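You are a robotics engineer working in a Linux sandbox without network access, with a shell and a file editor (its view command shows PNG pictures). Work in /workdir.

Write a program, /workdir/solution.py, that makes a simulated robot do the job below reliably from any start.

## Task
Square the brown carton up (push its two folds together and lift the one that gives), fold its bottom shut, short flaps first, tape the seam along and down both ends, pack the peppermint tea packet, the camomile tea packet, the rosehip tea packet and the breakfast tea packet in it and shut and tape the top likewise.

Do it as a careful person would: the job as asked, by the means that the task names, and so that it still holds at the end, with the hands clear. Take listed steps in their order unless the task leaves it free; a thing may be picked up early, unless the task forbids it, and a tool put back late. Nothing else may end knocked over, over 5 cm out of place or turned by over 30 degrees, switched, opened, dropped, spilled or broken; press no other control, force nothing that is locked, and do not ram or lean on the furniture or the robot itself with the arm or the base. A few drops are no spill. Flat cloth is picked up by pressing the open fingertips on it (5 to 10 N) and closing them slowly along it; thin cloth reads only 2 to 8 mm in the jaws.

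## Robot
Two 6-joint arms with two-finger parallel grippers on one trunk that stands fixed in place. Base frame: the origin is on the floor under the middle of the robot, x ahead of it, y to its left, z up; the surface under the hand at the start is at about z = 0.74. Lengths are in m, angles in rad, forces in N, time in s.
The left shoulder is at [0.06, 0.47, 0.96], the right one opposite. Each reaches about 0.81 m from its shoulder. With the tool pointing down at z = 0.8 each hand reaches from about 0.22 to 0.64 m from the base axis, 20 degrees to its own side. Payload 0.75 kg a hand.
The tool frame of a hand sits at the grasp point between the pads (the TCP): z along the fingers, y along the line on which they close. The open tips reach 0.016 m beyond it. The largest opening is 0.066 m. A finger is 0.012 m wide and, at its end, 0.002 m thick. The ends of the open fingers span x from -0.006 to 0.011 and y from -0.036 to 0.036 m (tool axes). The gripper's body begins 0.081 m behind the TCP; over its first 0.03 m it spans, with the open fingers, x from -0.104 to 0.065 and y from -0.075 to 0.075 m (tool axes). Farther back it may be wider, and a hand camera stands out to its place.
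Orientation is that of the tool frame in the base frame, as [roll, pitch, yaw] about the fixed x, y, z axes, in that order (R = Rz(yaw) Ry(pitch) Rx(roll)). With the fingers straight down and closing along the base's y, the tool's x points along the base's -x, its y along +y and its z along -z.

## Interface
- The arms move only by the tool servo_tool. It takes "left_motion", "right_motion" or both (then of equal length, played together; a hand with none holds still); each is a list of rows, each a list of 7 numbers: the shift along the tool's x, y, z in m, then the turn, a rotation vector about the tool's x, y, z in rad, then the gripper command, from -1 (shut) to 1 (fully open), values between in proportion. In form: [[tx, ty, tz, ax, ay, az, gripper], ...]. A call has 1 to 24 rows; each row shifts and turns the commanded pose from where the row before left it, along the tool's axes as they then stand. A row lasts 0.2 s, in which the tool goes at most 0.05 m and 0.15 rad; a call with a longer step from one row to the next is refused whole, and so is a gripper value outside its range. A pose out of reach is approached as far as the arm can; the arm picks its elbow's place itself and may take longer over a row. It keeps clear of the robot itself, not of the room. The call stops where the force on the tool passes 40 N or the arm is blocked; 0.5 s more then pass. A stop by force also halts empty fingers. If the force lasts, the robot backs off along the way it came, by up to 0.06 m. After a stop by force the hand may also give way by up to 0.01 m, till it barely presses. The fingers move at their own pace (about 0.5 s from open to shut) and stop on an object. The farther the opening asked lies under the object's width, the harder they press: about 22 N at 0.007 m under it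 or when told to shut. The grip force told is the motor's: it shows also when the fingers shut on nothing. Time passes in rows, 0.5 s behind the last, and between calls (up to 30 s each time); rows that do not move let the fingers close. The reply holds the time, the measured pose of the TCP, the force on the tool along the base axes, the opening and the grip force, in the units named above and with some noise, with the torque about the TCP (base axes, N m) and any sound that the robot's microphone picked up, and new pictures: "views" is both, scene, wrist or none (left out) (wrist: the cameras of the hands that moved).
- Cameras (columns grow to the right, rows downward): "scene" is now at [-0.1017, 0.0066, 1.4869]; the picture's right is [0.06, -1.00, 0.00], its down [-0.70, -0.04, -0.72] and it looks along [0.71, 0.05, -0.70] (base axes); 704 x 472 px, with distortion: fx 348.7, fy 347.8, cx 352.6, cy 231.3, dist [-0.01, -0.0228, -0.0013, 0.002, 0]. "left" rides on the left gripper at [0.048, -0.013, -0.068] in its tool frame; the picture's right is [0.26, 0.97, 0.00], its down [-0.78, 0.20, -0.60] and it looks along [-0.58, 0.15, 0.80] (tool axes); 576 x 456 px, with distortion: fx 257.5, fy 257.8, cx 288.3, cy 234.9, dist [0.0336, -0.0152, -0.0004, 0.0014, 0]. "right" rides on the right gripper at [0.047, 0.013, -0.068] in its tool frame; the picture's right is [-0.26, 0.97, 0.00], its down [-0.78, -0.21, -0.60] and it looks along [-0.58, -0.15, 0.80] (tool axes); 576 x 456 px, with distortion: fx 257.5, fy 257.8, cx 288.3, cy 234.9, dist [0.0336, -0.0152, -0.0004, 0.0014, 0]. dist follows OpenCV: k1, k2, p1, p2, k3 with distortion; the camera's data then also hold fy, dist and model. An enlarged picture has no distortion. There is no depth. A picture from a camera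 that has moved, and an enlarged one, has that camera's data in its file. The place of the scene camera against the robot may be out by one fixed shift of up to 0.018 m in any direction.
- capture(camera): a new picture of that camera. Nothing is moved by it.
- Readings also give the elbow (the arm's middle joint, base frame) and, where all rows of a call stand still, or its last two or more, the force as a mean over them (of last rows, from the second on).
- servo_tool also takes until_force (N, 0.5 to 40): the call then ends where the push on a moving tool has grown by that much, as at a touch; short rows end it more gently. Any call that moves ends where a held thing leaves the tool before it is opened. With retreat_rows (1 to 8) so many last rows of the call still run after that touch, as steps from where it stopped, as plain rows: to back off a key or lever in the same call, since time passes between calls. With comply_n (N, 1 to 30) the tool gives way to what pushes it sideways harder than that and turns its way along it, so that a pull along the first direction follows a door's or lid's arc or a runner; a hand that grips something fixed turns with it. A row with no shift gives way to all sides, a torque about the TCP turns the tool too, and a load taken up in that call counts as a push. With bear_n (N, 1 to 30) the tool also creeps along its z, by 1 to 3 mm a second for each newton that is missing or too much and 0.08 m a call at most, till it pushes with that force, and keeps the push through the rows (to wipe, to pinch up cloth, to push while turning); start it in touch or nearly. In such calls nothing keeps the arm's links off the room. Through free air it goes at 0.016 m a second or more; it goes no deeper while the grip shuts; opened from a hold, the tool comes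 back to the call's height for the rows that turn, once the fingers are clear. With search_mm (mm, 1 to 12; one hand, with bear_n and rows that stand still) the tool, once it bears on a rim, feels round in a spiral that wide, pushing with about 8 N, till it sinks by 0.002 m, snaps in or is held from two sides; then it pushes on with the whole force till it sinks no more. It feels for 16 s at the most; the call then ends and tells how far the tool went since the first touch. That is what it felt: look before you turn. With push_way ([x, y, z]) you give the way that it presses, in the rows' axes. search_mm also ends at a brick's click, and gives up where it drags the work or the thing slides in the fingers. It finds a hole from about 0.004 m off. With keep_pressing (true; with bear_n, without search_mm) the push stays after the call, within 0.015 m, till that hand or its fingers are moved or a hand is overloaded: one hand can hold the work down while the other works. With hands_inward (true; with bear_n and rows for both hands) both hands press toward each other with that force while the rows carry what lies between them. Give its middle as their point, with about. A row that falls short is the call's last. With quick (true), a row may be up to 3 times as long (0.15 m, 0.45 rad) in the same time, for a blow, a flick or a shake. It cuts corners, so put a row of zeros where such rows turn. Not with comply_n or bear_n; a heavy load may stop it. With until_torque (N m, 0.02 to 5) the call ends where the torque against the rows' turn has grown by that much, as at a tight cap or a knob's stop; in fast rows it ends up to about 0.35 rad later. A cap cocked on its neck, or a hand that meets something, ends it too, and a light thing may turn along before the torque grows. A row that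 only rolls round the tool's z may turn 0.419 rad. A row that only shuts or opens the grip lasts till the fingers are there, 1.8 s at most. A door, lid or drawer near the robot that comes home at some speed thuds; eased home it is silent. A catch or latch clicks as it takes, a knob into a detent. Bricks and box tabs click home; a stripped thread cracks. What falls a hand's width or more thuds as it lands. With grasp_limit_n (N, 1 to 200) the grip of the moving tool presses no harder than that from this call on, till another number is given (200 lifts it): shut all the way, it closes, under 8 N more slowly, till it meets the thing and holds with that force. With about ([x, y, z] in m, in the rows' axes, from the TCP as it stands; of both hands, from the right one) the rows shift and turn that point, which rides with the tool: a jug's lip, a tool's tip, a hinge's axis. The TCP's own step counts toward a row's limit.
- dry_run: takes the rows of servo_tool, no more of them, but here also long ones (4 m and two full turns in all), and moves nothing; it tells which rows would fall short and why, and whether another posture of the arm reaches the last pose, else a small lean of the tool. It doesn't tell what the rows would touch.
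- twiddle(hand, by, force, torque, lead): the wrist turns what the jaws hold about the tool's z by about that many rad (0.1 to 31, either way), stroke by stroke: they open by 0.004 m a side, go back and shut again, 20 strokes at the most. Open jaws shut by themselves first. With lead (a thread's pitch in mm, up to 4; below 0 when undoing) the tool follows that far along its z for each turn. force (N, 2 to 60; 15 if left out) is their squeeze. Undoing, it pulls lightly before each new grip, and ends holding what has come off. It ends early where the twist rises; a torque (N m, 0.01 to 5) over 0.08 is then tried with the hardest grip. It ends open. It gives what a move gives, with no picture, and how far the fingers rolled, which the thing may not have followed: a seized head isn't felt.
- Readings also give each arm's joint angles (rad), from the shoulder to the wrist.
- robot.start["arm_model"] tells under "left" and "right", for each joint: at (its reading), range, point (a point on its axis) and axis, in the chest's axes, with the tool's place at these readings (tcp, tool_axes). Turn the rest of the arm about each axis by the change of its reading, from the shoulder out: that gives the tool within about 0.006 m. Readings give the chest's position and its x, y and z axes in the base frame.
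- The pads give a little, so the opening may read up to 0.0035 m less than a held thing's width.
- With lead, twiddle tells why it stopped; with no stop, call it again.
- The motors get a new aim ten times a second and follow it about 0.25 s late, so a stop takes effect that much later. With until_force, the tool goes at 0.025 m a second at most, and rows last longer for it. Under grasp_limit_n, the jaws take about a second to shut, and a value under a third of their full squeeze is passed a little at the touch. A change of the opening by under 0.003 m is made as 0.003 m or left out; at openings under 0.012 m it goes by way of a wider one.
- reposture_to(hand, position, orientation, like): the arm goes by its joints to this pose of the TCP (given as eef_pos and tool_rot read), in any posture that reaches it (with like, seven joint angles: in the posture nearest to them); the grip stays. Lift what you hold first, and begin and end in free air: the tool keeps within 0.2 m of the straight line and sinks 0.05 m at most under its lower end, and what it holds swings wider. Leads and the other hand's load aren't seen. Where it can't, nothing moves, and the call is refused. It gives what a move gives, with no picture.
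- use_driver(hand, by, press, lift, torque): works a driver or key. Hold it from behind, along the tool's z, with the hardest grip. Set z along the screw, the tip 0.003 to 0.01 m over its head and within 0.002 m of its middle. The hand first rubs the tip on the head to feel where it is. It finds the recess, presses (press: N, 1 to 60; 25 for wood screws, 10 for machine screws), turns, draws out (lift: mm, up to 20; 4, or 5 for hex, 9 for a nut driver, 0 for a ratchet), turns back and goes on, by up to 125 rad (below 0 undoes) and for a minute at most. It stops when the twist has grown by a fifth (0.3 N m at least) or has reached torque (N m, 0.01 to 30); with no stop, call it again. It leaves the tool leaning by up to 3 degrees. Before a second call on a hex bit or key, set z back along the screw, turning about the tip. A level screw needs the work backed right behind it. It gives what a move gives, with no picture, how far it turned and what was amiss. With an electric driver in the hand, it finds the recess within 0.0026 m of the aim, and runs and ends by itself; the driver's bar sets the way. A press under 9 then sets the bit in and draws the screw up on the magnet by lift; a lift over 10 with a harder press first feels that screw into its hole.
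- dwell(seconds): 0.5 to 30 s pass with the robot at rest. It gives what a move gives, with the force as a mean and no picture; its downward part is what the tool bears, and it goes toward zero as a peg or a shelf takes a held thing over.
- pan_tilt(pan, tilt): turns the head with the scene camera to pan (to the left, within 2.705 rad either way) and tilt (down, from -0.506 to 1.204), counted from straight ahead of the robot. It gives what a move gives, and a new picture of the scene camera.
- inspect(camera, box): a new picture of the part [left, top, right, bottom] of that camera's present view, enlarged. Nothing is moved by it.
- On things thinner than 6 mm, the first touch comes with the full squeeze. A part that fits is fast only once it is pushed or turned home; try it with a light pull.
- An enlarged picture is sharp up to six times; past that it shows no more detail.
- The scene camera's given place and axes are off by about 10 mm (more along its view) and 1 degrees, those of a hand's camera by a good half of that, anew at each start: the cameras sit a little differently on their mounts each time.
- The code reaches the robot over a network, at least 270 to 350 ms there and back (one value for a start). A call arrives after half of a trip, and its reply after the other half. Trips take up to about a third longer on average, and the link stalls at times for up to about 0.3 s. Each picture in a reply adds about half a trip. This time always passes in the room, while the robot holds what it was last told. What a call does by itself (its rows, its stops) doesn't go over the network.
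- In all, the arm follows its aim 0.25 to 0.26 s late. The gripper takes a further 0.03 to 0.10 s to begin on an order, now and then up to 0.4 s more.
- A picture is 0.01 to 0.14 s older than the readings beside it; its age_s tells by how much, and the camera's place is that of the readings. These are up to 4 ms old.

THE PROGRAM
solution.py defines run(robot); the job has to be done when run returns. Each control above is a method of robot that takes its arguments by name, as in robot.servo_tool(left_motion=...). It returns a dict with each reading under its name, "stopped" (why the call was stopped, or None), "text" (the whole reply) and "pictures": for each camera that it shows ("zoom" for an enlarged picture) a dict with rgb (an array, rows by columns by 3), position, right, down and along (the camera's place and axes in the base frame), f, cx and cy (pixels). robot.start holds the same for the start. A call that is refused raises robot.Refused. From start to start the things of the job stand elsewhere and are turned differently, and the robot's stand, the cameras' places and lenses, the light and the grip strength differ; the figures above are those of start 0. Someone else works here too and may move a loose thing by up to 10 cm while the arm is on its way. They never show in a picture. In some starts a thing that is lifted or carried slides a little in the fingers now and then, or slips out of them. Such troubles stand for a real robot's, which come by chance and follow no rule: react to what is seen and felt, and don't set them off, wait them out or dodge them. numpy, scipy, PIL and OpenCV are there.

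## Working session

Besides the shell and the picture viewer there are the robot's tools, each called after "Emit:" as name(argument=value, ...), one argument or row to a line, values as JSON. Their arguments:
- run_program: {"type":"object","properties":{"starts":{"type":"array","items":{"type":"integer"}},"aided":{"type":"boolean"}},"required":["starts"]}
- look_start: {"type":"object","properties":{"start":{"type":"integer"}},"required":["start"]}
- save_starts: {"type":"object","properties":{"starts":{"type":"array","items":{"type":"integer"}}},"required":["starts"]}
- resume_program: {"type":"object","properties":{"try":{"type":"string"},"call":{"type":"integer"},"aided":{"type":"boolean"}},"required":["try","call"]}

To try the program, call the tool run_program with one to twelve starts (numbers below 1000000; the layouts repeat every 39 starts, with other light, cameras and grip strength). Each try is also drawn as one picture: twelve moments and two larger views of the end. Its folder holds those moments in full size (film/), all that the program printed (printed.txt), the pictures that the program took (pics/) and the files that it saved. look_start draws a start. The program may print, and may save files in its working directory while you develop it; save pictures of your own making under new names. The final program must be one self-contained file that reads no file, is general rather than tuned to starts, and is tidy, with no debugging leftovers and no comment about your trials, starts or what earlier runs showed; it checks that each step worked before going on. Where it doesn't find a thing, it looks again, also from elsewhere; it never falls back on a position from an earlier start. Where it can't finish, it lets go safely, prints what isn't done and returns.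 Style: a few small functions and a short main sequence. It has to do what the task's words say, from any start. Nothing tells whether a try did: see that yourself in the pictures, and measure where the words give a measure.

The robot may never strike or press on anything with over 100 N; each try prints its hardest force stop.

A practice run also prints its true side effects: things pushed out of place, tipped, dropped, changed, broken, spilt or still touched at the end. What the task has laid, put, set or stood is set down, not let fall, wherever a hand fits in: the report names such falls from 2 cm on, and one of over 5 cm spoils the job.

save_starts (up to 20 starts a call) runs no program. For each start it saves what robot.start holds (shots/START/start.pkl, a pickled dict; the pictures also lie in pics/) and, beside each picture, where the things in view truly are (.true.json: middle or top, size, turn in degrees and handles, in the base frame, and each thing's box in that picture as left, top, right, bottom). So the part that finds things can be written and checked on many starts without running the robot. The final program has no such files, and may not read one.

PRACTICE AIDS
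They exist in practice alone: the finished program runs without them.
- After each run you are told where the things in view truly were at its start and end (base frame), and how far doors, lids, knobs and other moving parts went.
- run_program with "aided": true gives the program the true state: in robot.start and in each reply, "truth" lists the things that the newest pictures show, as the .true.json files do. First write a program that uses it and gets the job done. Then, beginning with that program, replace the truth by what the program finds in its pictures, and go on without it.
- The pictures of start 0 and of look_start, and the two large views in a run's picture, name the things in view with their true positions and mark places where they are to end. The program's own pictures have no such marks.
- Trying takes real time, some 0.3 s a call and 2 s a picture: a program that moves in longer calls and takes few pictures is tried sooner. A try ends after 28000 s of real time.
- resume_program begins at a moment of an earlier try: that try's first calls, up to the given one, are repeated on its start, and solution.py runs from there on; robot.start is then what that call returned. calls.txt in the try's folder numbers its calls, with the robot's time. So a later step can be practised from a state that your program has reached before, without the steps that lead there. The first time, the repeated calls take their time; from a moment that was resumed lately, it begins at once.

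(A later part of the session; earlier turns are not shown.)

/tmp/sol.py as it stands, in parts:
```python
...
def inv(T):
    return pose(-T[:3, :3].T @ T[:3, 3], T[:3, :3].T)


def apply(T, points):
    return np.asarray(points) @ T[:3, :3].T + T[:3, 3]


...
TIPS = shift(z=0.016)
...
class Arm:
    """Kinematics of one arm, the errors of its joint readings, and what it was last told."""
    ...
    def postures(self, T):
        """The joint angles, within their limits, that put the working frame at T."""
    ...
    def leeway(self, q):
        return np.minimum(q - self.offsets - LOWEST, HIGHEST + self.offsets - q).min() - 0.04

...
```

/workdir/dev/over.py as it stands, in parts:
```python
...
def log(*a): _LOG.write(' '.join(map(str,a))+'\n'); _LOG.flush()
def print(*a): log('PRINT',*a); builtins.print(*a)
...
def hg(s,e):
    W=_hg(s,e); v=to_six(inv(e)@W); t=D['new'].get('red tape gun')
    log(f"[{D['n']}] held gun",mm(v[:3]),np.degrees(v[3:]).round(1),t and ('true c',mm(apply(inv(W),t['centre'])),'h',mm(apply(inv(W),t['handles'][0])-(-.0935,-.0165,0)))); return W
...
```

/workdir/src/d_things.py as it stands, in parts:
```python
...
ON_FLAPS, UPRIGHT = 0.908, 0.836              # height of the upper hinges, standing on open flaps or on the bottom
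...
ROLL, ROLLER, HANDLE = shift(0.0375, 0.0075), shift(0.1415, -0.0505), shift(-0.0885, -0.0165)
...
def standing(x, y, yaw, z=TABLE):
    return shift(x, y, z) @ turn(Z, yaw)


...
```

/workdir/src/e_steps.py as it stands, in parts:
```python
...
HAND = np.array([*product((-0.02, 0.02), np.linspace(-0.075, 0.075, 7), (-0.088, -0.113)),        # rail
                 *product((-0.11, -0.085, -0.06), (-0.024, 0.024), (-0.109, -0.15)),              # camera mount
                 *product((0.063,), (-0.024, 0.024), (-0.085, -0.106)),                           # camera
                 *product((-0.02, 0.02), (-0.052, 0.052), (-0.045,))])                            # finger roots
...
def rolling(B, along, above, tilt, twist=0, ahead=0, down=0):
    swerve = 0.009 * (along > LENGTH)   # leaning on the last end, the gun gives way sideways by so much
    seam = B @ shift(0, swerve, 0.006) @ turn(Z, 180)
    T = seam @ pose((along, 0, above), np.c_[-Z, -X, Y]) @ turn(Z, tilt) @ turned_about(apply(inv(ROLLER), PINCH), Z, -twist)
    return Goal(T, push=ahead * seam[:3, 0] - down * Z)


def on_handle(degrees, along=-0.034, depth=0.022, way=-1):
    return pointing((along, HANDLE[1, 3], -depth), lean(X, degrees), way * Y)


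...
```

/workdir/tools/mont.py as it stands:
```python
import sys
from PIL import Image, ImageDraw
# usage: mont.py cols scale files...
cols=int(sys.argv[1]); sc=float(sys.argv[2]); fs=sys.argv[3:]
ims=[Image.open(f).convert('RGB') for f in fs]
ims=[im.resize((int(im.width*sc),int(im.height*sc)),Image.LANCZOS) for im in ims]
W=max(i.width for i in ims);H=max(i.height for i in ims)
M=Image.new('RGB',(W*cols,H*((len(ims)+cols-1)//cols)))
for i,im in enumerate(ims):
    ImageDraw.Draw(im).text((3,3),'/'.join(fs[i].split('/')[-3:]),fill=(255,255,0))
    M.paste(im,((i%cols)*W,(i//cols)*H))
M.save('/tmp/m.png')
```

```bash
cd /workdir && cat tools/pic.py; for s in 4 37 22 12 3 17 29; do echo "## $s"; grep -B1 -E '^tape diffs' runs/070_start$s/log.txt | grep 'see carton' | cut -c1-120; done
```

```text
#!/usr/bin/env python3
# pic.py cols scale run_start:call ...  -> /tmp/m.png  (picture taken by that call)
import sys,glob,subprocess,re
out=[]
for a in sys.argv[3:]:
    r,c=a.split(':'); r='/workdir/runs/'+r.replace('_','_start'); L=[l for l in open(r+'/calls.txt') if re.match(r'\s*\d+',l)]
    kind='zoom' if 'inspect' in L[int(c)-1] else 'scene' if 'pan_tilt' in L[int(c)-1] else 'hand'
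    key={'zoom':'inspect','scene':'pan_tilt','hand':'capture'}[kind]; later=sum(key in l for l in L[int(c):])
    F=sorted((f for f in glob.glob(r+'/pics/*.png') if (kind in f if kind!='hand' else 'left' in f or 'right' in f)),key=lambda f:int(f.split('/')[-1].split('_')[0]))
    out.append(F[-1-later])
print(*[f.split('/')[-1] for f in out]); subprocess.run(['python3','/workdir/tools/mont.py',*sys.argv[1:3],*out])
## 4
[246] see carton  379,-119,-38 (90, 90, 90, 90)  box 422,-62,864,141.0,t90 bb90 bw93 lb90 lw87
[462] see carton  378,-116,-32 (90, 90, 90, 90)  box 411,-52,790,-33.0,t90 
[525] see carton  377,-113,-31 (90, 90, 90, 90)  box 409,-48,790,-31.0,t90 
[588] see carton  377,-109,-29 (90, 90, 90, 90)  box 406,-43,790,-29.0,t90 
[652] see carton  377,-108,-27 (90, 90, 90, 90)  box 404,-40,790,-28.0,t90 
## 37
[248] see carton  378,-118,-37 (90, 90, 90, 90)  box 423,-52,864,144.0,t90 bb90 bw92 lb90
[478] see carton  384,-127,-35 (90, 90, 90, 90)  box 424,-57,790,-34.0,t90 
[540] see carton  385,-124,-32 (90, 90, 90, 90)  box 422,-52,790,-31.0,t90 
[602] see carton  385,-120,-30 (90, 90, 90, 90)  box 420,-47,790,-29.0,t90 
[665] see carton  387,-117,-28 (90, 90, 90, 90)  box 418,-43,790,-27.0,t90 
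## 22
[213] see carton  377,-118,-37 (88, 45, 88, 45)  box 419,-59,864,142.0,t90 bb90 bw93 lb90
[428] see carton  385,-115,-30 (90, 90, 90, 90)  box 419,-49,790,-31.0,t90 
[491] see carton  384,-112,-29 (90, 90, 90, 90)  box 416,-45,790,-29.0,t90 
## 12
[202] see carton  433,-122,-35 (90, 90, 90, 90)  box 483,-61,864,144.0,t90 bb90 bw93
## 3
[186] see carton  384,-117,-37 (90, 90, 90, 90)  box 433,-56,864,143.0,t90 bb90 bw92 lb90 lw88
## 17
[242] see carton  382,-120,-37 (90, 90, 90, 90)  box 430,-62,864,142.0,t90 bb90 bw92 lb90 lw88
[360] see carton  383,-114,-32 (90, 90, 90, 90)  box 426,-52,864,148.0,t90 bb90 bw92
[639] see carton  377,-117,-32 (90, 90, 90, 90)  box 419,-53,790,-32.0,t90 
[700] see carton  376,-113,-31 (90, 90, 90, 90)  box 416,-49,790,-31.0,t90 
[761] see carton  375,-108,-29 (90, 90, 90, 90)  box 413,-42,790,-29.0,t90 
## 29
[203] see carton  376,-117,-36 (90, 90, 90, 90)  box 426,-57,864,143.0,t90 bb90 bw93 lb90
[265] see carton  374,-115,-36 (90, 90, 90, 90)  box 423,-54,864,144.0,t90 bb90 bw93 lb90
[392] see carton  350,-97,-33 (90, 90, 90, 90)  box 397,-35,864,146.0,t90 bb90 bw93
[618] see carton  377,-119,-34 (90, 90, 90, 90)  box 421,-54,790,-34.0,t90 
```

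```bash
cd /workdir && tools/pic.py 3 0.8 070_4:463 070_4:653 070_37:666 070_12:203 070_3:187 070_17:640 070_29:204 070_22:429 070_22:492
```

```text
513_zoom.png 709_zoom.png 724_right.png 238_zoom.png 221_zoom.png 694_zoom.png 238_zoom.png 477_zoom.png 543_zoom.png
```

View /tmp/m.png

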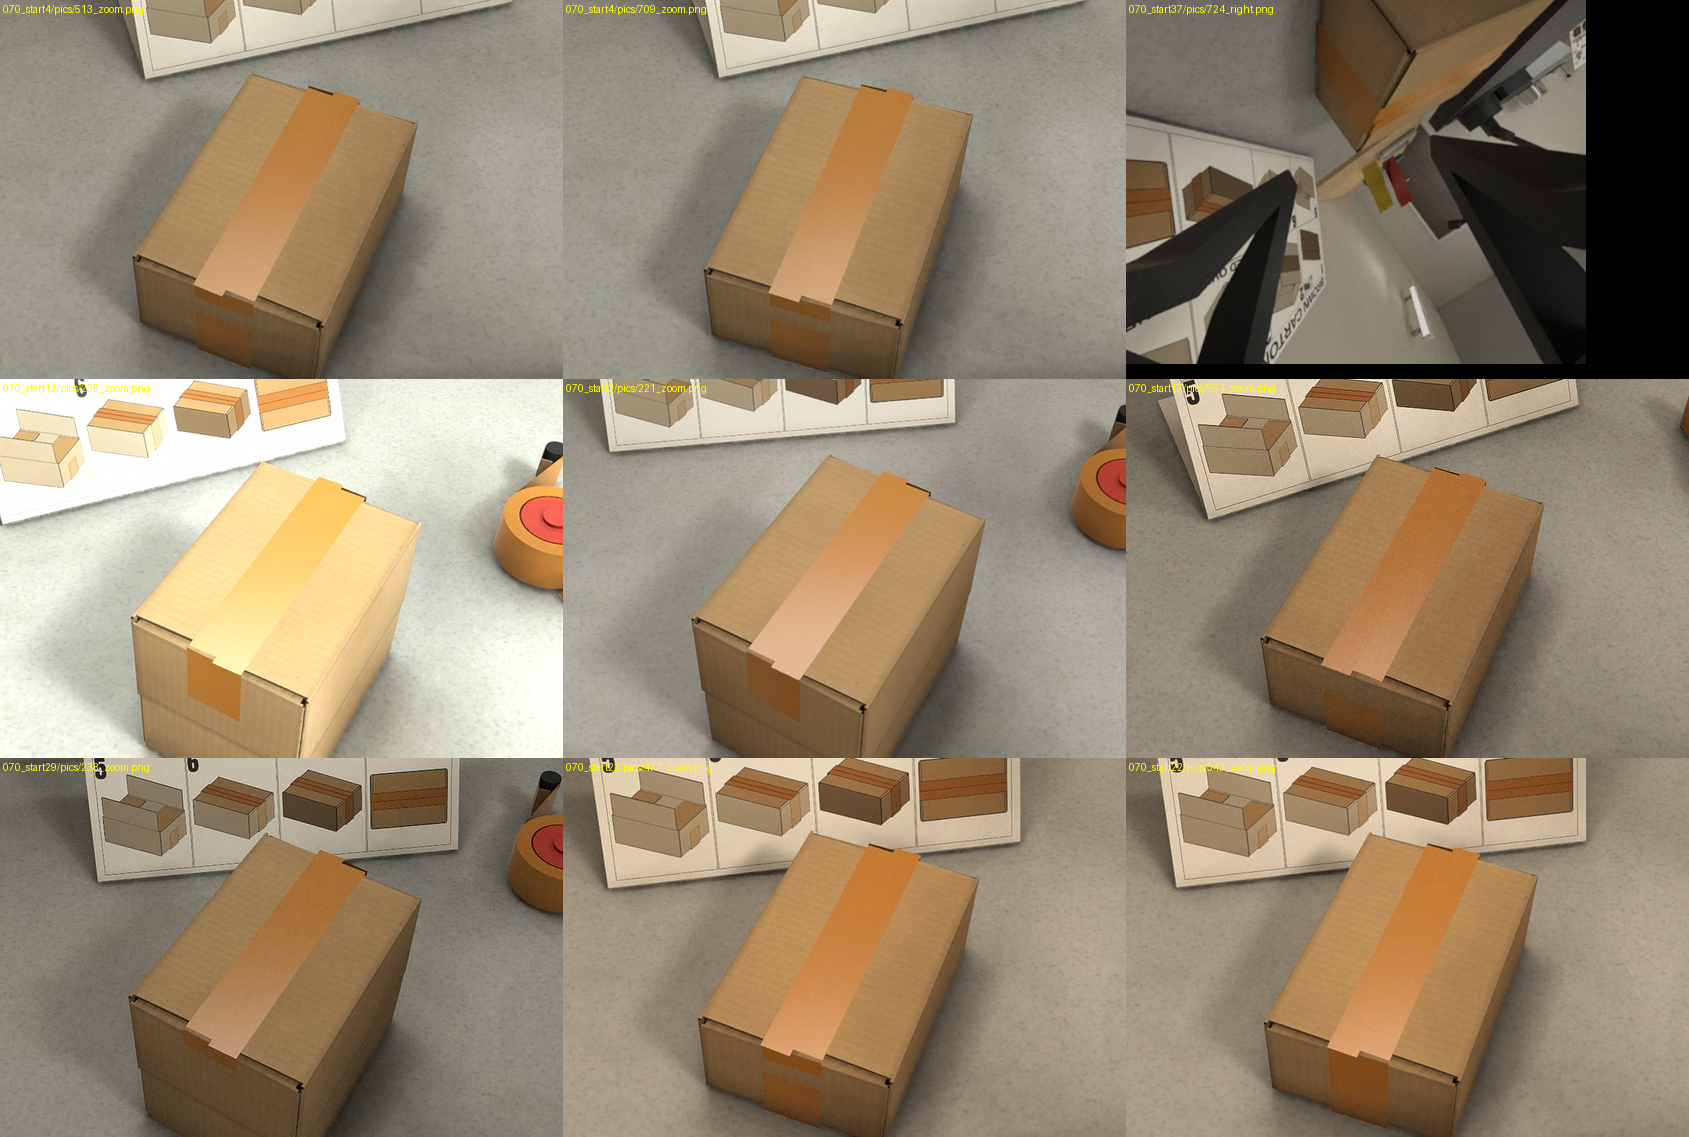

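```bash
cd /workdir && cat > tools/nw.py <<'E'
import sys,glob,re
for d in sorted(glob.glob(f'/workdir/runs/{sys.argv[1]}_*')):
    L=open(d+'/log.txt').read().split('\n'); st=''; hg=''
    for i,l in enumerate(L):
        if l.startswith('==='): st=l.split()[1]
        if 'held gun' in l: hg=re.sub(r"[\(\)',]| +"," ",l.split('held gun')[1].split('(')[0]); hg=' '.join(hg.split())
        if l.startswith('ROLL') and l.count('(')==10:
            rows=re.findall(r'\([^)]*\)R*',l)
            res=next((m for m in L[i:] if m.startswith(('tape diffs','PRINT'))),'')
            print(d.split('start')[1],st,hg[:22].ljust(22),*rows[1:6],'=>',res[-11:])
E
python3 tools/nw.py 070
```

```text
1 8 -8 0 7 [ 0. -10.1 -0.  (-137,5,7 t62 w21.8) (-128,3,0 t60 w21.8) (-126,2,0 t59 w22.7)R (-127,-1,-14 t58 w22.7)R (-127,-0,-51 t58 w22.7)R => 1.7 1.7 1.7
10 8 -1 -0 3 [-0. 0.1 -0. ] (-139,10,4 t60 w21.8) (-129,10,-2 t59 w21.8) (-129,-0,-6 t56 w23.0)R (-130,0,-20 t55 w23.0)R (-129,1,-60 t55 w23.2)R => 1.8 1.8 1.9
10 17 -3 0 1 [-0. 0.7 0. ]   (-132,9,6 t61 w21.8) (-123,7,-2 t59 w21.8) (-122,7,-1 t58 w22.7)R (-123,7,-17 t56 w22.7)R (-123,7,-55 t56 w22.9)RR => 1.9 1.9 2.0
12 8 -3 -0 7 [ 0. -4.9 0. ] (-135,20,6 t61 w21.8) (-127,21,-1 t60 w21.8) (-129,17,-3 t58 w22.6) (-129,11,-19 t56 w22.9) (-128,9,-57 t56 w22.9)R => 1.8 1.8 1.8
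17 8 -5 0 9 [-0. -6.8 0. ]  (-134,9,10 t62 w21.7) (-128,10,4 t60 w21.7)R (-88,8,19 t64 w22.0)R (-85,9,19 t67 w22.0)R (-74,9,17 t76 w24.4) => 1.6 1.0 1.0
17 8 -3 0 8 [-0. -4.4 -0. ] (-133,9,8 t62 w21.7) (-128,9,4 t60 w21.7) (-118,5,15 t62 w22.0)R (-86,6,19 t66 w22.0)R (-72,6,20 t76 w24.1) => easured one
17 8 -4 0 6 [-0. -1.1 0. ]  (-133,13,8 t62 w21.7) (-128,12,5 t60 w21.7)R (-125,11,9 t60 w22.3)R (-123,11,10 t61 w22.3) (-128,-3,-32 t62 w21.5)R => 1.8 1.7 1.7
17 17 -7 0 9 [ 0. -7.2 0. ]  (-134,17,7 t61 w21.7) (-123,17,2 t60 w21.7) (-97,16,18 t64 w22.0) (-86,18,16 t66 w22.0) (-74,26,18 t76 w24.1) => ff the roll
17 17 -2 0 6 [-0. -1.1 0. ]  (-134,10,8 t62 w21.7) (-119,11,6 t61 w21.7) (-105,10,18 t63 w22.0) (-86,11,17 t66 w22.0)R (-73,20,19 t76 w23.8) => 1.0 1.0 1.8
17 17 -4 -0 6 [-0. -0.9 -0.  (-135,11,9 t62 w21.7) (-120,11,6 t61 w21.7) (-90,8,17 t64 w21.7) (-87,10,16 t65 w22.0)R (-73,20,17 t75 w23.8) => 1.0 1.0 1.8
17 17 -4 0 6 [ 0. -1.2 -0. ] (-135,11,8 t62 w21.7) (-120,13,6 t62 w21.7)R (-112,11,16 t63 w22.0)R (-87,12,17 t66 w22.0)R (-74,22,18 t76 w23.8) => 1.8 1.0 1.7
2 8 -5 0 7 [ 0. -6.8 -0. ] (-136,20,7 t62 w21.8) (-129,18,-2 t60 w21.8) (-126,9,-6 t57 w23.1)R (-128,5,-22 t55 w23.1)R (-127,2,-58 t56 w23.1)R => 1.7 1.7 1.7
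2 17 -6 0 7 [-0. -6.4 -0. ] (-136,20,5 t61 w21.8) (-122,19,2 t61 w21.8) (-119,17,8 t61 w22.1) (-119,19,8 t62 w22.0) (-121,3,-47 t60 w22.4)RR => easured one
2 17 -4 0 5 [ 0. -2.2 0. ]  (-134,8,7 t62 w21.8) (-122,9,1 t60 w21.8) (-115,8,10 t62 w21.8)R (-118,9,7 t62 w21.8) (-119,9,7 t72 w23.1) => 1.8 1.8 1.8
22 8 -2 0 3 [-0. -0.2 -0. ] (-134,3,6 t61 w21.8) (-128,3,-1 t60 w21.8) (-128,-9,-13 t54 w24.0)R (-127,-12,-24 t54 w24.0)R (-130,-10,-64 t53 w24.0)R => 1.6 1.6 1.7
22 17 -4 0 4 [-0. -0.7 0. ]  (-136,7,7 t62 w21.8) (-122,6,0 t60 w21.8) (-115,5,9 t61 w22.0)R (-115,5,13 t63 w21.8) (-124,-27,-47 t58 w22.8) => 1.7 1.0 1.9
22 17 -2 -0 4 [ 0. -0.7 -0.  (-132,2,6 t62 w21.8) (-121,2,1 t60 w21.8) (-122,1,-0 t58 w22.6)R (-123,-9,-20 t56 w23.2)R (-125,-24,-59 t55 w23.2) => 1.9 2.0 1.9
29 8 -1 0 5 [ 0. -1.1 0. ]  (-139,5,6 t60 w22.0) (-128,6,-1 t59 w22.0) (-129,-9,-8 t55 w23.4)R (-130,-11,-20 t54 w23.4) (-131,-14,-63 t54 w23.4) => 1.7 1.0 1.0
29 8 -1 0 4 [ 0. -0.5 0. ]  (-137,6,4 t60 w22.0) (-128,6,-3 t59 w22.0) (-128,-8,-12 t54 w24.1)R (-128,-8,-25 t54 w24.1) (-128,-8,-63 t54 w23.8) => 1.7 1.7 1.1
29 8 -1 0 5 [-0. -1.1 0. ]  (-137,6,4 t60 w22.0) (-129,3,-3 t59 w22.0) (-129,-10,-10 t55 w23.4)R (-130,-14,-22 t54 w23.8)R (-129,-15,-61 t54 w23.8)R => 1.7 1.7 1.7
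29 17 0 -0 1 [ 0. 0.5 -0. ]  (-129,3,4 t61 w21.6) (-122,2,-2 t59 w22.0) (-121,2,-10 t56 w23.0)R (-124,3,-22 t55 w23.4)R (-122,2,-62 t55 w23.4)RR => 1.7 1.8 1.8
3 8 -0 -0 7 [ 0. -4. 0.]   (-135,13,9 t61 w21.8) (-129,11,1 t60 w21.8) (-129,-7,-8 t55 w23.5)R (-129,-8,-20 t54 w23.5)R (-128,-6,-59 t55 w23.5)R => 1.7 1.7 1.8
37 8 -4 0 5 [-0. -6.3 0. ]  (-139,14,5 t61 w21.8) (-129,13,-1 t60 w21.8) (-128,8,-2 t58 w22.6)R (-129,7,-17 t57 w22.7)R (-127,-0,-54 t57 w22.9)R => 1.8 1.7 1.7
37 17 -4 -0 5 [ 0. -6.6 -0.  (-136,10,6 t61 w21.8) (-121,9,3 t60 w21.8) (-96,7,16 t63 w21.8)R (-86,11,16 t65 w21.8)R (-74,12,17 t76 w24.6) => 1.8 1.0 1.8
37 17 -5 0 9 [ 0. -8.8 0. ]  (-132,18,4 t62 w21.8) (-123,17,-1 t60 w21.8) (-116,15,12 t62 w21.8) (-88,14,17 t66 w21.8)R (-73,14,17 t78 w24.6) => 1.8 1.0 1.9
37 17 -3 0 6 [ 0. -6. -0.]   (-138,16,4 t61 w21.8) (-124,16,-0 t60 w21.8) (-118,11,9 t62 w21.8)R (-88,11,17 t67 w21.8)R (-74,11,17 t77 w24.7) => 1.7 1.0 1.9
37 17 -5 0 9 [-0. -8. -0.]   (-134,22,5 t61 w21.8) (-122,21,0 t60 w21.8) (-119,16,7 t61 w22.0) (-117,15,8 t63 w22.0) (-123,0,-47 t59 w22.1)RR => 1.8 1.9 2.0
4 8 -5 -0 2 [0. 0. 0.]     (-136,7,3 t61 w21.8) (-130,5,-5 t59 w22.1) (-129,-8,-14 t54 w24.4)R (-128,-8,-27 t54 w24.4) (-129,-9,-66 t53 w24.4)R => 1.6 1.6 1.7
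4 17 -4 0 5 [-0. -0.8 0. ]  (-133,9,4 t62 w21.8) (-121,8,0 t60 w21.8) (-122,-0,-7 t56 w23.5)R (-122,0,-21 t56 w23.5) (-124,-2,-61 t55 w23.5) => 1.7 1.0 1.9
4 17 -4 0 3 [-0. -0.5 0. ]  (-132,7,7 t62 w21.8) (-122,5,-1 t60 w21.8) (-122,-4,-9 t56 w23.7)R (-123,-9,-24 t55 w23.7) (-123,-9,-61 t55 w23.7) => 1.7 1.0 1.8
4 17 -3 0 5 [ 0. -1.2 0. ]  (-133,9,5 t61 w21.8) (-121,7,1 t61 w21.8) (-122,-2,-10 t56 w23.7)R (-122,-4,-24 t55 w23.7) (-124,-8,-62 t55 w23.7)R => 1.8 1.0 1.9
4 17 -2 -0 4 [-0. -0.5 0. ] (-135,2,2 t61 w21.8) (-123,2,-1 t60 w21.8)R (-124,-5,-9 t56 w23.9) (-124,-9,-23 t55 w23.7) (-124,-16,-61 t55 w23.9) => 1.8 1.0 1.9
8 8 -3 -0 4 [ 0. -0.5 -0.  (-137,7,4 t61 w21.7) (-130,8,-2 t60 w21.7) (-129,-5,-7 t56 w23.1)R (-128,-3,-21 t55 w23.4)R (-129,-2,-60 t55 w23.4)R => 1.6 1.6 1.7
8 17 -2 -0 6 [-0. -1.1 0. ] (-136,7,4 t61 w21.7) (-122,5,-1 t60 w21.7) (-121,3,-1 t59 w22.4)R (-122,2,-16 t58 w22.4)R (-121,1,-55 t58 w22.7)RR => 1.9 1.9 1.9
```

```bash
cd /workdir && cat tools/m.sh && sed -n 1,200p tools/mock2.py
```

```text
#!/bin/bash
# only layouts with findings, at most ~2500 chars; full output in /tmp/mock.txt
cd /workdir; python3 tools/mock2.py "$@" > /tmp/mock.txt 2>&1
python3 - <<'P'
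import re
t=open('/tmp/mock.txt').read(); out=''
for b in re.split(r'\n(?=\d+ t=)',t):
    l=b.strip().split('\n')
    if len(l)>1: out+=l[0].split()[0]+': '+' '.join(x.strip() for x in l[1:]).replace("the work is out of an arm's reach",'reach')[:400]+'\n'
print(out[:2500])
P
import os,sys,builtins,traceback,pickle,time,glob
os.environ['OMP_NUM_THREADS']=os.environ['OPENBLAS_NUM_THREADS']='1'
os.chdir('/workdir'); SRC=''.join(open(f).read() for f in sorted(glob.glob('src/*.py'))); open('/tmp/sol.py','w').write(SRC)
exec(compile(SRC,'/tmp/sol.py','exec')); SH=dict(globals()); exec(open('dev/shapes.py').read().replace('d=0.008','d=0.014'),SH)
LAY=pickle.load(open('dev/layouts.pkl','rb')); GUNS={11:(.43,-.42,0),24:(.47,-.55,5),31:(.5,-.45,0)}
CHECK=os.environ.get('CHECK','1')=='1'; UPTO=os.environ.get('UPTO'); W={}
class Fake:
    class Refused(Exception): pass
    def __init__(s,n): s.t=0; s.start=pickle.load(open(f'shots/{n}/start.pkl','rb'))
    def __getattr__(s,n):
        def f(**k): s.t+=0.9+0.2*len(k.get('left_motion',k.get('right_motion',[]))); return dict(s.start,text='rip',stopped=None)
        return f
_rd=Rig.readings; Rig.readings=lambda s,a:(_rd(s,a) if a.joints is None else a.joints-a.offsets)
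Rig.width=lambda s,a: 0.046 if a.load[0]==.3 else (0.022 if W['step'] in('seal','take_gun') else 0.002) if a.grip==SHUT else (a.grip+1)*.033
def note(k,v,lim):
    if v<lim: ln=[f.lineno for f in traceback.extract_stack() if f.filename=='/tmp/sol.py' and f.name not in('go','move','reposture','drive','sweep','approach','rest','reset','pick_up','grasp')][-1]; key=(W['step'],k); W['bad'][key]=min(W['bad'].get(key,(9e9,0)),(round(v*1000),ln))
_dr=Rig.drive
def drive(s,states,views='none'):
    sweep=sys._getframe(1).f_code.co_name=='sweep'; n=len(next(iter(states.values()))); ap,bg=SH['arm_pts'],SH['boxgap']
    L=s.right if s.right.load[0]==.3 or (W['held'] and W['held'][2] is s.right) else s.left
    if L.load[0]==.3 and L.grip==SHUT and not W['held'] and W['P']:
        k=min(W['P'],key=lambda k:np.linalg.norm((W['P'][k]-L.goal)[:3,3])); W['held']=(k,inv(L.goal)@W['P'].pop(k),L)
    elif L.grip!=SHUT and W['held']:
        k,T,_=W['held']; W['held']=None
        if W['step']!='pack': W['P'][k]=L.goal@T; W['log'].append(f"{k[:3]}{'R'*(L.side<0)}>({W['P'][k][0,3]:.2f},{W['P'][k][1,3]:.2f})t{np.degrees(np.arccos(min(1,-L.goal[2,2]))):.0f}")
    if W['step']=='lay_ready' and s.right in states:
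        on=[s.right.tool(q) for q,p in states[s.right] if p[2]<-5.9]
        if on: W['flat']=on[-1]@inv(on[0])@W['flat']; W['log'].append('drag%d'%len(states))
    for k in range(0,n,2) if CHECK else ():
        P={a:ap(a,states[a][k][0] if a in states else a.joints,a.grip) for a in s.arms}
        if not any(np.allclose(a.joints,REST) and a not in states for a in s.arms): 
            g=SH['gap'](*P.values()); note('arms',g,.012)
            if g<.025 and os.environ.get('ARMS'):
                (p,r),(q,t)=P.values(); d=np.linalg.norm(p[:,None]-q,axis=2)-r[:,None]-t; i,j=np.unravel_index(d.argmin(),d.shape); TL,TR=[a.tool(states[a][k][0] if a in states else a.joints) for a in s.arms]
                builtins.print([f.lineno for f in traceback.extract_stack() if f.filename=='/tmp/sol.py'][2:4],round(g*1000),'L',(apply(inv(TL),p[i])*1000).round(),'R',(apply(inv(TR),q[j])*1000).round(),'box',(apply(inv(W['box']),p[i])*1000).round() if W['box'] is not None else '')
        if W['step']=='stand_up' and s.right.load[0] and s.right.grip==SHUT:
            W.setdefault('inh',inv(s.right.tool(s.right.joints))@lying(W['flat'],83)); Q=apply(s.right.tool(states[s.right][k][0])@W['inh'],SH['boxpts']((-.113,-.078,-.16),(.113,.078,.08))); P[s.right]=np.vstack([P[s.right][0],Q]),np.r_[P[s.right][1],np.zeros(len(Q))]
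        for a in states:
            h=a.name[0]+'_'; A=P[a]; note(h+'table',(A[0][:,2]-A[1])[16:].min()-TABLE+.045*(a.load[0]>3 and not sweep),.001); note(h+'board',bg(A,np.eye(4),(-1,-1,0),(.19,1,.833)),.006)
            if W['leaf'] is not None: note(h+'leaf',bg(A,W['leaf'],(0,-.21,0),(.01,.21,.303)),.015)
            if a.load[0]<1.5 and (sweep or W['step'] not in('seal','take_gun')): note(h+'gun',min(bg(A,W['G'],(-.015,-.045,-.03),(.09,.06,.03)),bg(A,W['G'],(-.155,-.03,-.03),(0,0,.02)),bg(A,W['G'],(0,-.063,-.03),(.154,0,.03))),.01)
            if W['P']: note(h+'packet',min(bg((A[0][80*(not sweep):],A[1][80*(not sweep):]),p,-PACKET,PACKET) for p in W['P'].values()),.003)
            if sweep and W['box'] is not None and W['step']!='stand_up': note(h+'box',bg(A,W['box'],(-.113,-.078,-.1),(.113,.078,.006 if W['shut'] else .08)),.01)
            if W['step']=='pack': note('tube',min(bg(A,*b) for b in SH['panels'](W['box'],(0,)*4).values()),.003)
    for a in states:
        Q=np.array([a.joints]+[q for q,_ in states[a]])
        if not sweep: note(a.name[0]+'_j5',np.abs(Q[:,4]).min(),.15)
        elif Q[0,4]*Q[-1,4]<0: W['cross']+=1
    return _dr(s,states,views)
Rig.drive=drive
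def calibrate(rig,b): rig.reset(*rig.arms); b.table=W['table']
def seen(b,n,T): W['pics']+=1; b.seen[n]=Sighting(None,(T[0,3],T[1,3],yaw_of(T)),T[:3,3],None,None); return T
Bench.gun=lambda b:seen(b,'tape gun',W['G']); Bench.packet=lambda b,n:seen(b,n,W['P'][n]); Bench.held_gun=lambda b,e:e
def pic(*a,**k): W['pics']+=1; return True
Bench.confirm=Bench.hand=Bench.zoom=shows_tape=Bench.shows_inside=pic
def lc(b,*a):
    seen(b,'carton',W['flat']); W['nl']=W.get('nl',0)+(W['step']=='square_up'); return W['flat'],83 if W['nl']>1 else 2
Bench.lying_carton=lc
_ex=Bench.expect
def ex(b,n,T):
    if n=='carton': W['at']=T; W['shut']=False
Bench.expect=ex
def ca(b,h):
    W['box']=seen(b,'carton',pose((*W['at'][:2,3],h),W['at'][:3,:3])); W['shut']=sys._getframe(1).f_code.co_name in('tape','check_tape','turn_over'); return W['box'],(90,)*4 if W['shut'] else (0,)*4
Bench.carton=ca
_ap=Rig.approach
def approach(s,plans):
    plans={a:list(c) for a,c in plans.items()}
    for a,cs in plans.items():
        if os.environ.get('WHY') and (not a.choose(cs) or os.environ['WHY']==W['step']):
            for c in cs[:4]: builtins.print(W['step'],a.name,' | '.join(','.join(f'{v:.1f}' for v in q[0][[0,3,4,5]]) if (q:=a.postures(getattr(g,'pose',g))) else 'X' for g in c))
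    return _ap(s,plans)
Rig.approach=approach
_sg=slide_gun
def slide_gun(rig,b,s,e):
    old=W['step']; W['step']='take_gun'; _sg(rig,b,s,e); W['step']=old; W['G']=e; W['log'].append('gun%+.2f,%+.0f'%((e-s)[0,3],yaw_of(inv(s)@e)))
_rp=Rig.reposture
def rp(s,a,q):
    if q[4]*a.joints[4]<0: W['log'].append('x'+a.name[0]+W['step'][:4])
    return _rp(s,a,q)
Rig.reposture=rp
class Done(Exception): pass
def persist(rig,arms,step,*a):
    if step.__name__==UPTO: raise Done
    old=W['step']; W['step']=step.__name__
    try: return (calibrate if step.__name__=='calibrate' else step)(*a)
    except Trouble as e:
        W['log'].append(f"\n   FAIL {step.__name__} {a[2:]} {e} {[f.lineno for f in traceback.extract_tb(e.__traceback__)][1:]}")
        for x in rig.arms: x.joints=REST.copy(); x.aim=x.nominal(REST); x.frame=TIPS; x.load=EMPTY; x.push=np.zeros(3); x.grip=OPEN
        if step.__name__ in('stand_up','turn_over'): W['at']=a[1].station if step.__name__=='stand_up' else a[1].packing_place
        W['nl']=2*(step.__name__!='lay_ready')
    finally: W['step']=old
print=lambda *a:None
def one(n):
    L=LAY[n]; T=L['T']; tp=lambda k,z:standing(*T[k]['centre'][:2],T[k]['yaw'],z); t0=time.time()
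    W.clear(); W.update(bad={},log=[],held=None,box=None,shut=False,pics=0,cross=0,step='',table=L['table'],P={k:tp(k+' packet',.759) for k in PACKETS},
      flat=tp('brown carton',TABLE) if 'brown carton' in T else L['carton'],G=tp('red tape gun',GUN_LEVEL) if 'red tape gun' in T else L.get('gun',standing(*GUNS.get(n,(0,0,0)),GUN_LEVEL)),
      leaf=tp('leaflet',TABLE)@turn(Z,90)@shift(-.0965)@turn(Y,29) if 'leaflet' in T else None)
    f=Fake(n)
    try: run(f)
    except Done: pass
    except Exception: W['log'].append(''.join(l for l in traceback.format_exc().splitlines(True) if '^^' not in l)[-700:])
    return f"{n} t={f.t:.0f} pics={W['pics']} x={W['cross']} cpu={time.time()-t0:.0f} "+' '.join(W['log'])+'\n   '*bool(W['bad'])+' '.join(f'{s[:7]}:{k}={v}@{l}' for (s,k),(v,l) in W['bad'].items())
if __name__=='__main__':
    from multiprocessing import Pool
    with Pool(2) as p:
        for r in p.imap(one,list(map(int,sys.argv[1:])) or range(39)): builtins.print(r,flush=True)
```

```bash
cd /workdir && cat > /tmp/r1.py <<'E'
import glob
exec(''.join(open(f).read() for f in sorted(glob.glob('/workdir/src/*.py'))))
np.set_printoptions(precision=2,suppress=True)
arm=Arm('right',-1); arm.frame=TIPS@inv(on_handle(49,-0.038,0.019))@ROLLER
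for x in (.378,.435):
  for yaw in (-29,-35,-40):
    for h in (ON_FLAPS,UPRIGHT):
        B=standing(x,-.12,yaw,h); out=[]
        for tilt in (55,60,65,70):
            o=[]
            for row in ((.142,.026,tilt+3),(.1245,-.066,tilt,-6)):
                T=rolling(B,*row).pose; q=arm.postures(T); H=apply(T@inv(arm.frame)@TIPS,HAND)
                o.append('--' if not q else f"{max(arm.leeway(a) for a in q):.2f}/e{q[0][2]:.2f}")
            out.append(' '.join(o)+f' z{H[:,2].min():.3f} x{H[:,0].min():.2f}')
        print(x,yaw,h,' | '.join(out))
E
python3 /tmp/r1.py
```

```text
0.378 -29 0.908 0.74/e1.40 0.72/e1.61 z0.940 x0.01 | 0.70/e1.38 0.65/e1.58 z0.921 x-0.00 | 0.66/e1.37 0.58/e1.55 z0.902 x-0.01 | 0.61/e1.36 0.50/e1.51 z0.882 x-0.02
0.378 -29 0.836 0.71/e1.52 0.59/e1.66 z0.868 x0.01 | 0.64/e1.49 0.51/e1.61 z0.849 x-0.00 | 0.57/e1.46 0.43/e1.56 z0.830 x-0.01 | 0.50/e1.43 0.35/e1.50 z0.810 x-0.02
0.378 -35 0.908 0.65/e1.16 0.61/e1.41 z0.940 x0.04 | 0.58/e1.13 0.53/e1.36 z0.921 x0.02 | 0.52/e1.11 0.46/e1.32 z0.902 x0.01 | 0.46/e1.09 0.38/e1.27 z0.882 x0.00
0.378 -35 0.836 0.58/e1.30 0.49/e1.46 z0.868 x0.04 | 0.51/e1.25 0.40/e1.40 z0.849 x0.02 | 0.44/e1.21 0.32/e1.33 z0.830 x0.01 | 0.36/e1.16 0.24/e1.26 z0.810 x0.00
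0.378 -40 0.908 0.51/e0.92 0.50/e1.22 z0.940 x0.06 | 0.44/e0.87 0.42/e1.16 z0.921 x0.05 | 0.37/e0.83 0.34/e1.10 z0.902 x0.04 | 0.30/e0.79 0.26/e1.03 z0.882 x0.03
0.378 -40 0.836 0.46/e1.08 0.39/e1.27 z0.868 x0.06 | 0.38/e1.02 0.30/e1.19 z0.849 x0.05 | 0.30/e0.96 0.22/e1.11 z0.830 x0.04 | 0.22/e0.89 0.12/e1.02 z0.810 x0.03
0.435 -29 0.908 0.82/e1.44 0.74/e1.65 z0.940 x0.07 | 0.77/e1.44 0.68/e1.62 z0.921 x0.05 | 0.71/e1.44 0.60/e1.60 z0.902 x0.04 | 0.65/e1.43 0.53/e1.57 z0.882 x0.03
0.435 -29 0.836 0.74/e1.57 0.61/e1.70 z0.868 x0.07 | 0.67/e1.55 0.53/e1.65 z0.849 x0.05 | 0.61/e1.52 0.45/e1.61 z0.830 x0.04 | 0.53/e1.50 0.37/e1.56 z0.810 x0.03
0.435 -35 0.908 0.67/e1.20 0.62/e1.44 z0.940 x0.09 | 0.61/e1.19 0.55/e1.40 z0.921 x0.08 | 0.56/e1.17 0.48/e1.36 z0.902 x0.07 | 0.50/e1.16 0.41/e1.33 z0.882 x0.06
0.435 -35 0.836 0.61/e1.34 0.50/e1.49 z0.868 x0.09 | 0.54/e1.31 0.42/e1.43 z0.849 x0.08 | 0.47/e1.27 0.34/e1.37 z0.830 x0.07 | 0.40/e1.23 0.26/e1.31 z0.810 x0.06
0.435 -40 0.908 0.53/e0.96 0.51/e1.24 z0.940 x0.11 | 0.47/e0.93 0.44/e1.19 z0.921 x0.10 | 0.40/e0.90 0.36/e1.14 z0.902 x0.09 | 0.34/e0.87 0.29/e1.09 z0.882 x0.09
0.435 -40 0.836 0.48/e1.12 0.40/e1.29 z0.868 x0.11 | 0.41/e1.07 0.32/e1.22 z0.849 x0.10 | 0.34/e1.02 0.24/e1.15 z0.830 x0.09 | 0.26/e0.96 0.15/e1.07 z0.810 x0.09
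```

```bash
cd /workdir && f(){ grep -n -B$3 -A$4 -m${5:-1} "$2" runs/070_start$1/log.txt | cut -c1-${W:-210}; echo; }; echo 3; f 3 'PRINT seal: the tape does' 8 0 2; echo 17; f 17 'PRINT seal: a move was' 5 4; echo 2; f 2 'PRINT seal: a move' 5 4; echo 29; f 29 'PRINT take gun' 4 20
```

```text
3
108-   [219] >> ['heard: rip']
109-ROLL (111,2,29 t6 w21.8) (121,-3,10 t8 w21.8)R (53,-15,17 t17 w23.1)
110-[221] L1257 r:403,-134,924 e=-4,2,-2 w=23 F=6,4,3 | box 430,-55,864,144.0,t90 bb90 bt3 bw92 fb90 lb90 rb90 rw88
111-[222] L1255 l:398,-51,917 e=1,2,-0 w=0 F=-2,3,15 | box 429,-56,864,144.0,t90 bb90 bw92 fb90 ft-2 lb90 lw88 rb90 rw88
112-   [223] >> ['heard: snap']
113-ROLL (-115,-46,19 t23 w21.8) (-99,-41,40 t31 w21.8)
114-[225] L1257 r:300,-58,941 e=3,-2,3 w=22 F=0,-7,-7 
115-TROUBLE at [1523, 1394, 1258, 26]
116:PRINT seal: the tape does not run off the roll
--
144-   [276] >> ['heard: rip']
145-ROLL (111,-0,31 t6 w21.8) (114,-1,16 t7 w21.8)R (54,-10,18 t17 w23.3)
146-[278] L1257 r:404,-126,925 e=-2,3,-1 w=23 F=4,1,4 | box 425,-46,864,147.0,t90 bb90 bt2 bw92 fb90 ft-2 lb90 rb90 rw88
147-[279] L1255 l:392,-47,918 e=-2,1,0 w=0 F=-4,4,17 | box 425,-46,864,147.0,t90 bb90 bw92 fb90 ft-2 lb90 lw88 rb90 rw88
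148-   [280] >> ['heard: snap']
149-ROLL (-92,-11,18 t29 w23.1) (-98,-11,31 t31 w21.8)
150-[282] L1257 r:296,-54,939 e=2,-0,1 w=22 F=-0,-5,-7 
151-TROUBLE at [1523, 1394, 1258, 26]
152:PRINT seal: the tape does not run off the roll

17
150-[292] L1257 r:382,-123,984 e=1,-2,-0 w=22 F=-6,-4,-9 | box 430,-63,864,142.0,t90 bb90 bw92 fb90 lb90 lw88 rb90 rw88
151-[293] L1259 r:352,-268,1004 e=1,3,0 w=22 F=5,3,0 
152-[294] L1260 l:355,11,1014 e=-1,-3,-3 w=0 F=4,-5,-2 | box 428,-58,864,144.0,t90 bb90 bw92 fb90 lb90 lw88 rb90 rw88
153-   [297] >> ['heard: thud', 'stopped in row 12 (right hand): the held thing left the tool; the commanded pose is now the measured one']
154-TROUBLE at [1523, 1394, 1262, 1233, 325, 1468, 306, 283, 1442, 249]
155:PRINT seal: a move was stopped: stopped in row 12 (right hand): the held thing left the tool; the commanded pose is now the measured one
156-[298] L1375 r:418,-565,838 e=-0,0,0 w=0 F=2,-0,-0 | box 428,-58,864,144.0,t90 bb90 bw92 lb90 lw88
157-[299] L1376 r:349,-603,939 e=1,0,6 w=0 F=0,1,-3 | box 428,-58,864,144.0,t90 bw92
158-[304] see carton  380,-117,-36 (90, 90, 90, 90)  box 428,-58,864,144.0,t90 bb90 bw92 lb90
159-[306] L1141 l:309,-85,915 e=-1,1,1 w=0 F=-1,3,14 | box 427,-59,864,144.0,t90 bb90 bt2 bw92 fb90 lb90 lw88 rb90 rw88

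2
225-[435] L1259 r:352,-267,931 e=3,4,-1 w=22 F=5,2,-2 
226-[436] L1260 l:351,14,943 e=-0,-0,-3 w=0 F=4,-4,-3 | box 423,-45,790,-31.0,t90 bb90 bt90 bw92 fb90 ft90 lb90 lt90 lw88 rt90
227-   [440] >> ['stopped in row 4 (right hand): the held thing left the tool; the commanded pose is now the measured one']
228-[440] L1262/1233 r:503,-598,763 e=0,0,0 w=0 F=-1,-0,0 | box 423,-45,790,-31.0,t90 bw92 rb90 rt90 rw88
229-TROUBLE at [1523, 1394, 1262, 1233, 1461, 339, 283, 1442, 249]
230:PRINT seal: a move was stopped: stopped in row 4 (right hand): the held thing left the tool; the commanded pose is now the measured one
231-[441] L1375 r:505,-599,765 e=2,-0,1 w=0 F=-1,-0,-1 | box 423,-45,790,-31.0,t90 bw92 rb90 rw88
232-[442] L1376 r:444,-619,878 e=2,-0,6 w=0 F=5,-3,-3 | box 423,-45,790,-31.0,t90 
233-[447] see carton  380,-118,-31 (90, 90, 90, 90)  box 423,-45,790,-31.0,t90 
234-[450] L1141 l:306,-89,841 e=-1,3,-1 w=0 F=-3,7,15 | box 423,-45,790,-31.0,t90 bb90 bt90 bw92 fb90 ft90 lb90 lt90 lw88 rb90 rt90

29
140-[279] L1244/1214/895/887 r:523,-507,747 e=-1,-2,0 w=43 F=-5,0,2 | bb90 bt2 bw92 fb90 lb90 lw88
141-[282] L1244/1214/895/889 r:524,-508,747 e=-1,-2,-0 w=22 F=-5,0,4 
142-   [283] >> ['stopped in row 5 (right hand): the held thing left the tool; the commanded pose is now the measured one']
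143-[283] L1244/1214/897 r:527,-504,842 e=0,0,0 w=0 F=-1,0,-1 
144:PRINT take gun: a move was stopped: stopped in row 5 (right hand): the held thing left the tool; the commanded pose is now the measured one
145-[284] L1244/1375 r:528,-505,848 e=2,-1,6 w=0 F=4,-1,-3 
146-[285] L1244/1376 r:450,-530,942 e=2,-0,7 w=0 F=4,-2,-2 
147-[289] see gun  539,-493,19  true 543,-496,18.0 
148-[293] L1244/1214/895/887 r:512,-521,773 e=-0,-2,0 w=43 F=-4,-0,3 | bb90 bt2 bw93 fb90 lb90 lw87
149-[295] L1244/1214/895/887 r:512,-520,747 e=-0,-0,0 w=43 F=-4,1,3 
150-[298] L1244/1214/895/889 r:512,-519,747 e=0,0,0 w=22 F=-4,1,2 
151-[299] L1244/1214/897 r:512,-521,835 e=0,-1,-2 w=22 F=6,-0,-8 
152-[302] held gun -2,-0,-1 [-0.   1.5  0. ] ('true c', '-2,3,-2', 'h', '-2,2,-2')
153-ROLL (139,3,65 t-7 w22.0) (135,4,-53 t-8 w22.0) (124,4,-57 t-6 w22.0) (124,-4,-49 t-10 w22.0) (123,-1,-35 t-11 w22.0) (123,1,2 t-11 w22.0) (147,2,-2 t-5 w22.0) (157,-1,30 t-0 w22.0)
154-[312] L1257 r:478,-189,938 e=1,-0,-5 w=22 F=3,1,-6 | box 400,-38,864,145.0,t90 bb90 bw93 fb90 lb90 rb90 rw87
155-TROUBLE at [1523, 1394, 1258, 26]
156-PRINT seal: the tape does not run off the roll
157-[313] L1371/1359 r:516,-194,1170 e=-2,1,1 w=22 F=-7,-3,-10 
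158-[316] L1371/1362 r:511,-521,825 e=-2,-1,-2 w=22 F=-2,1,-1 
159-[317] L1371/1362 r:511,-522,815 e=-1,-2,-2 w=22 F=1,-1,-1 
160-[318] L1371/1362 r:510,-521,804 e=-2,-2,-3 w=22 F=0,1,-1 
161-[319] L1371/1362 r:510,-522,795 e=-2,-2,-2 w=22 F=-4,0,-1 
162-[320] L1371/1362 r:511,-521,786 e=-1,-1,-1 w=22 F=-4,2,-1 
163-[321] L1371/1362 r:511,-521,775 e=-2,-2,-2 w=22 F=-3,1,0 
164-[322] L1371/1362 r:510,-520,765 e=-2,-1,-2 w=22 F=-4,0,0 
```

```bash
cd /workdir && grep -E '^ROLL|held gun|see carton|PRINT' runs/070_start3/log.txt | cut -c1-250 | tail -22; for d in runs/070_*; do echo $d $(grep -E '^ROLL' $d/log.txt | awk -F'(' 'NF==4{print $3,$4}' | sed 's/ w2[0-9.]*//g; s/)R*//g' | tr '\n' '|'); done
```

```text
[190] see carton  383,-117,-37 (90, 90, 90, 90)  box 433,-56,864,143.0,t90 bb90 bw92 lb90 lw88
[193] see carton  382,-118,-36 (90, 90, 90, 90)  box 432,-57,864,143.0,t90 bb90 bt2 bw92 fb90 lb90 lw88 rb90 rw88
[207] held gun -1,0,5 [ 0.  -1.1 -0. ] ('true c', '-1,3,-3', 'h', '-1,2,-2')
ROLL (140,5,68 t-7 w21.8) (139,5,-56 t-7 w21.8) (124,2,-59 t-6 w21.8) (124,4,-58 t-4 w23.3) (124,4,-44 t-4 w23.3)R (125,3,-8 t-4 w23.3)R (127,2,-5 t-4 w21.8) (134,3,26 t0 w21.8)
ROLL (111,2,29 t6 w21.8) (121,-3,10 t8 w21.8)R (53,-15,17 t17 w23.1)
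ROLL (-115,-46,19 t23 w21.8) (-99,-41,40 t31 w21.8)
PRINT seal: the tape does not run off the roll
[247] see carton  382,-112,-35 (90, 90, 90, 90)  box 429,-49,864,145.0,t90 bb90 bw92 lb90
[250] see carton  381,-113,-34 (90, 90, 90, 90)  box 428,-49,864,145.0,t90 bb90 bw92 fb90 lb90 lw88 rb90 rw88
[264] held gun -3,-0,5 [ 0.  -1.2  0. ] ('true c', '-1,3,-3', 'h', '-1,1,-3')
ROLL (141,6,66 t-7 w21.8) (141,2,-55 t-7 w21.8) (128,1,-59 t-5 w21.8) (124,1,-59 t-4 w23.3) (123,-1,-42 t-4 w23.3)R (125,-1,-5 t-4 w23.3)R (129,-1,-5 t-4 w21.8) (133,0,27 t0 w21.8)
ROLL (111,-0,31 t6 w21.8) (114,-1,16 t7 w21.8)R (54,-10,18 t17 w23.3)
ROLL (-92,-11,18 t29 w23.1) (-98,-11,31 t31 w21.8)
PRINT seal: the tape does not run off the roll
[304] see carton  382,-110,-33 (90, 90, 90, 90)  box 427,-45,864,147.0,t90 bb90 bw92
[307] see carton  381,-111,-32 (90, 90, 90, 90)  box 427,-46,864,147.0,t90 bb90 bt2 bw92 fb90 lb90 lw88 rb90 rw88
[321] held gun -3,0,4 [-0.  -0.7 -0. ] ('true c', '-1,3,-3', 'h', '-1,1,-3')
ROLL (139,3,69 t-8 w21.8) (136,3,-58 t-8 w21.8) (125,2,-58 t-6 w21.8) (123,1,-57 t-4 w23.3) (123,1,-41 t-5 w23.3)R (123,2,-3 t-5 w23.3)R (129,2,-3 t-4 w21.8) (133,3,31 t-0 w21.8)
ROLL (109,2,30 t6 w21.8) (117,-0,14 t7 w21.8)R (52,-13,18 t16 w23.3)
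ROLL (-92,-10,18 t29 w22.9) (-96,-11,33 t31 w21.8)
PRINT seal: the tape does not run off the roll
PRINT Not done: shut and tape the bottom; pack the tea; shut and tape the top; put the tape gun back (the tape does not run off the roll).
runs/070_start1 106,2,17 t6 26,-3,17 t10|
runs/070_start10 103,-3,17 t6 23,-3,17 t9|107,-6,15 t5 28,-4,15 t9|
runs/070_start12 104,8,18 t5 23,9,17 t9|
runs/070_start17 114,5,15 t8 25,3,17 t10|117,5,14 t8 25,2,17 t9|116,1,15 t8 27,1,18 t10|113,6,16 t7 29,5,16 t10|115,-2,14 t7 31,-0,16 t10|112,-3,16 t7 31,-1,17 t10|113,0,15 t7 30,-0,17 t10|
runs/070_start2 105,10,17 t6 24,12,18 t9|110,9,16 t7 28,9,16 t10|113,1,15 t7 29,-0,16 t9|
runs/070_start22 107,-0,17 t6 26,1,17 t10|107,-5,15 t6 24,-4,15 t9|110,-5,15 t6 28,-6,15 t9|
runs/070_start26
runs/070_start29 106,-2,17 t6 23,-3,17 t9|106,0,17 t6 24,-1,17 t9|108,-4,18 t6 22,-4,18 t9|111,-1,15 t6 27,-6,15 t9|
runs/070_start3 107,5,17 t6 26,4,17 t10|121,-3,10 t8 53,-15,17 t17|114,-1,16 t7 54,-10,18 t17|117,-0,14 t7 52,-13,18 t16|
runs/070_start37 104,5,17 t6 24,4,17 t10|106,5,15 t6 24,4,15 t9|110,13,15 t6 26,8,16 t9|107,6,16 t6 24,3,16 t9|110,10,16 t6 28,9,16 t10|
runs/070_start4 108,-1,17 t7 26,-0,17 t10|111,-1,15 t7 27,-0,15 t10|109,-5,16 t6 30,-3,16 t10|114,-2,14 t7 30,-2,16 t10|110,-5,16 t6 28,-7,16 t10|
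runs/070_start8 105,-1,17 t6 26,-2,17 t10|107,-1,15 t6 24,-1,15 t9|
```

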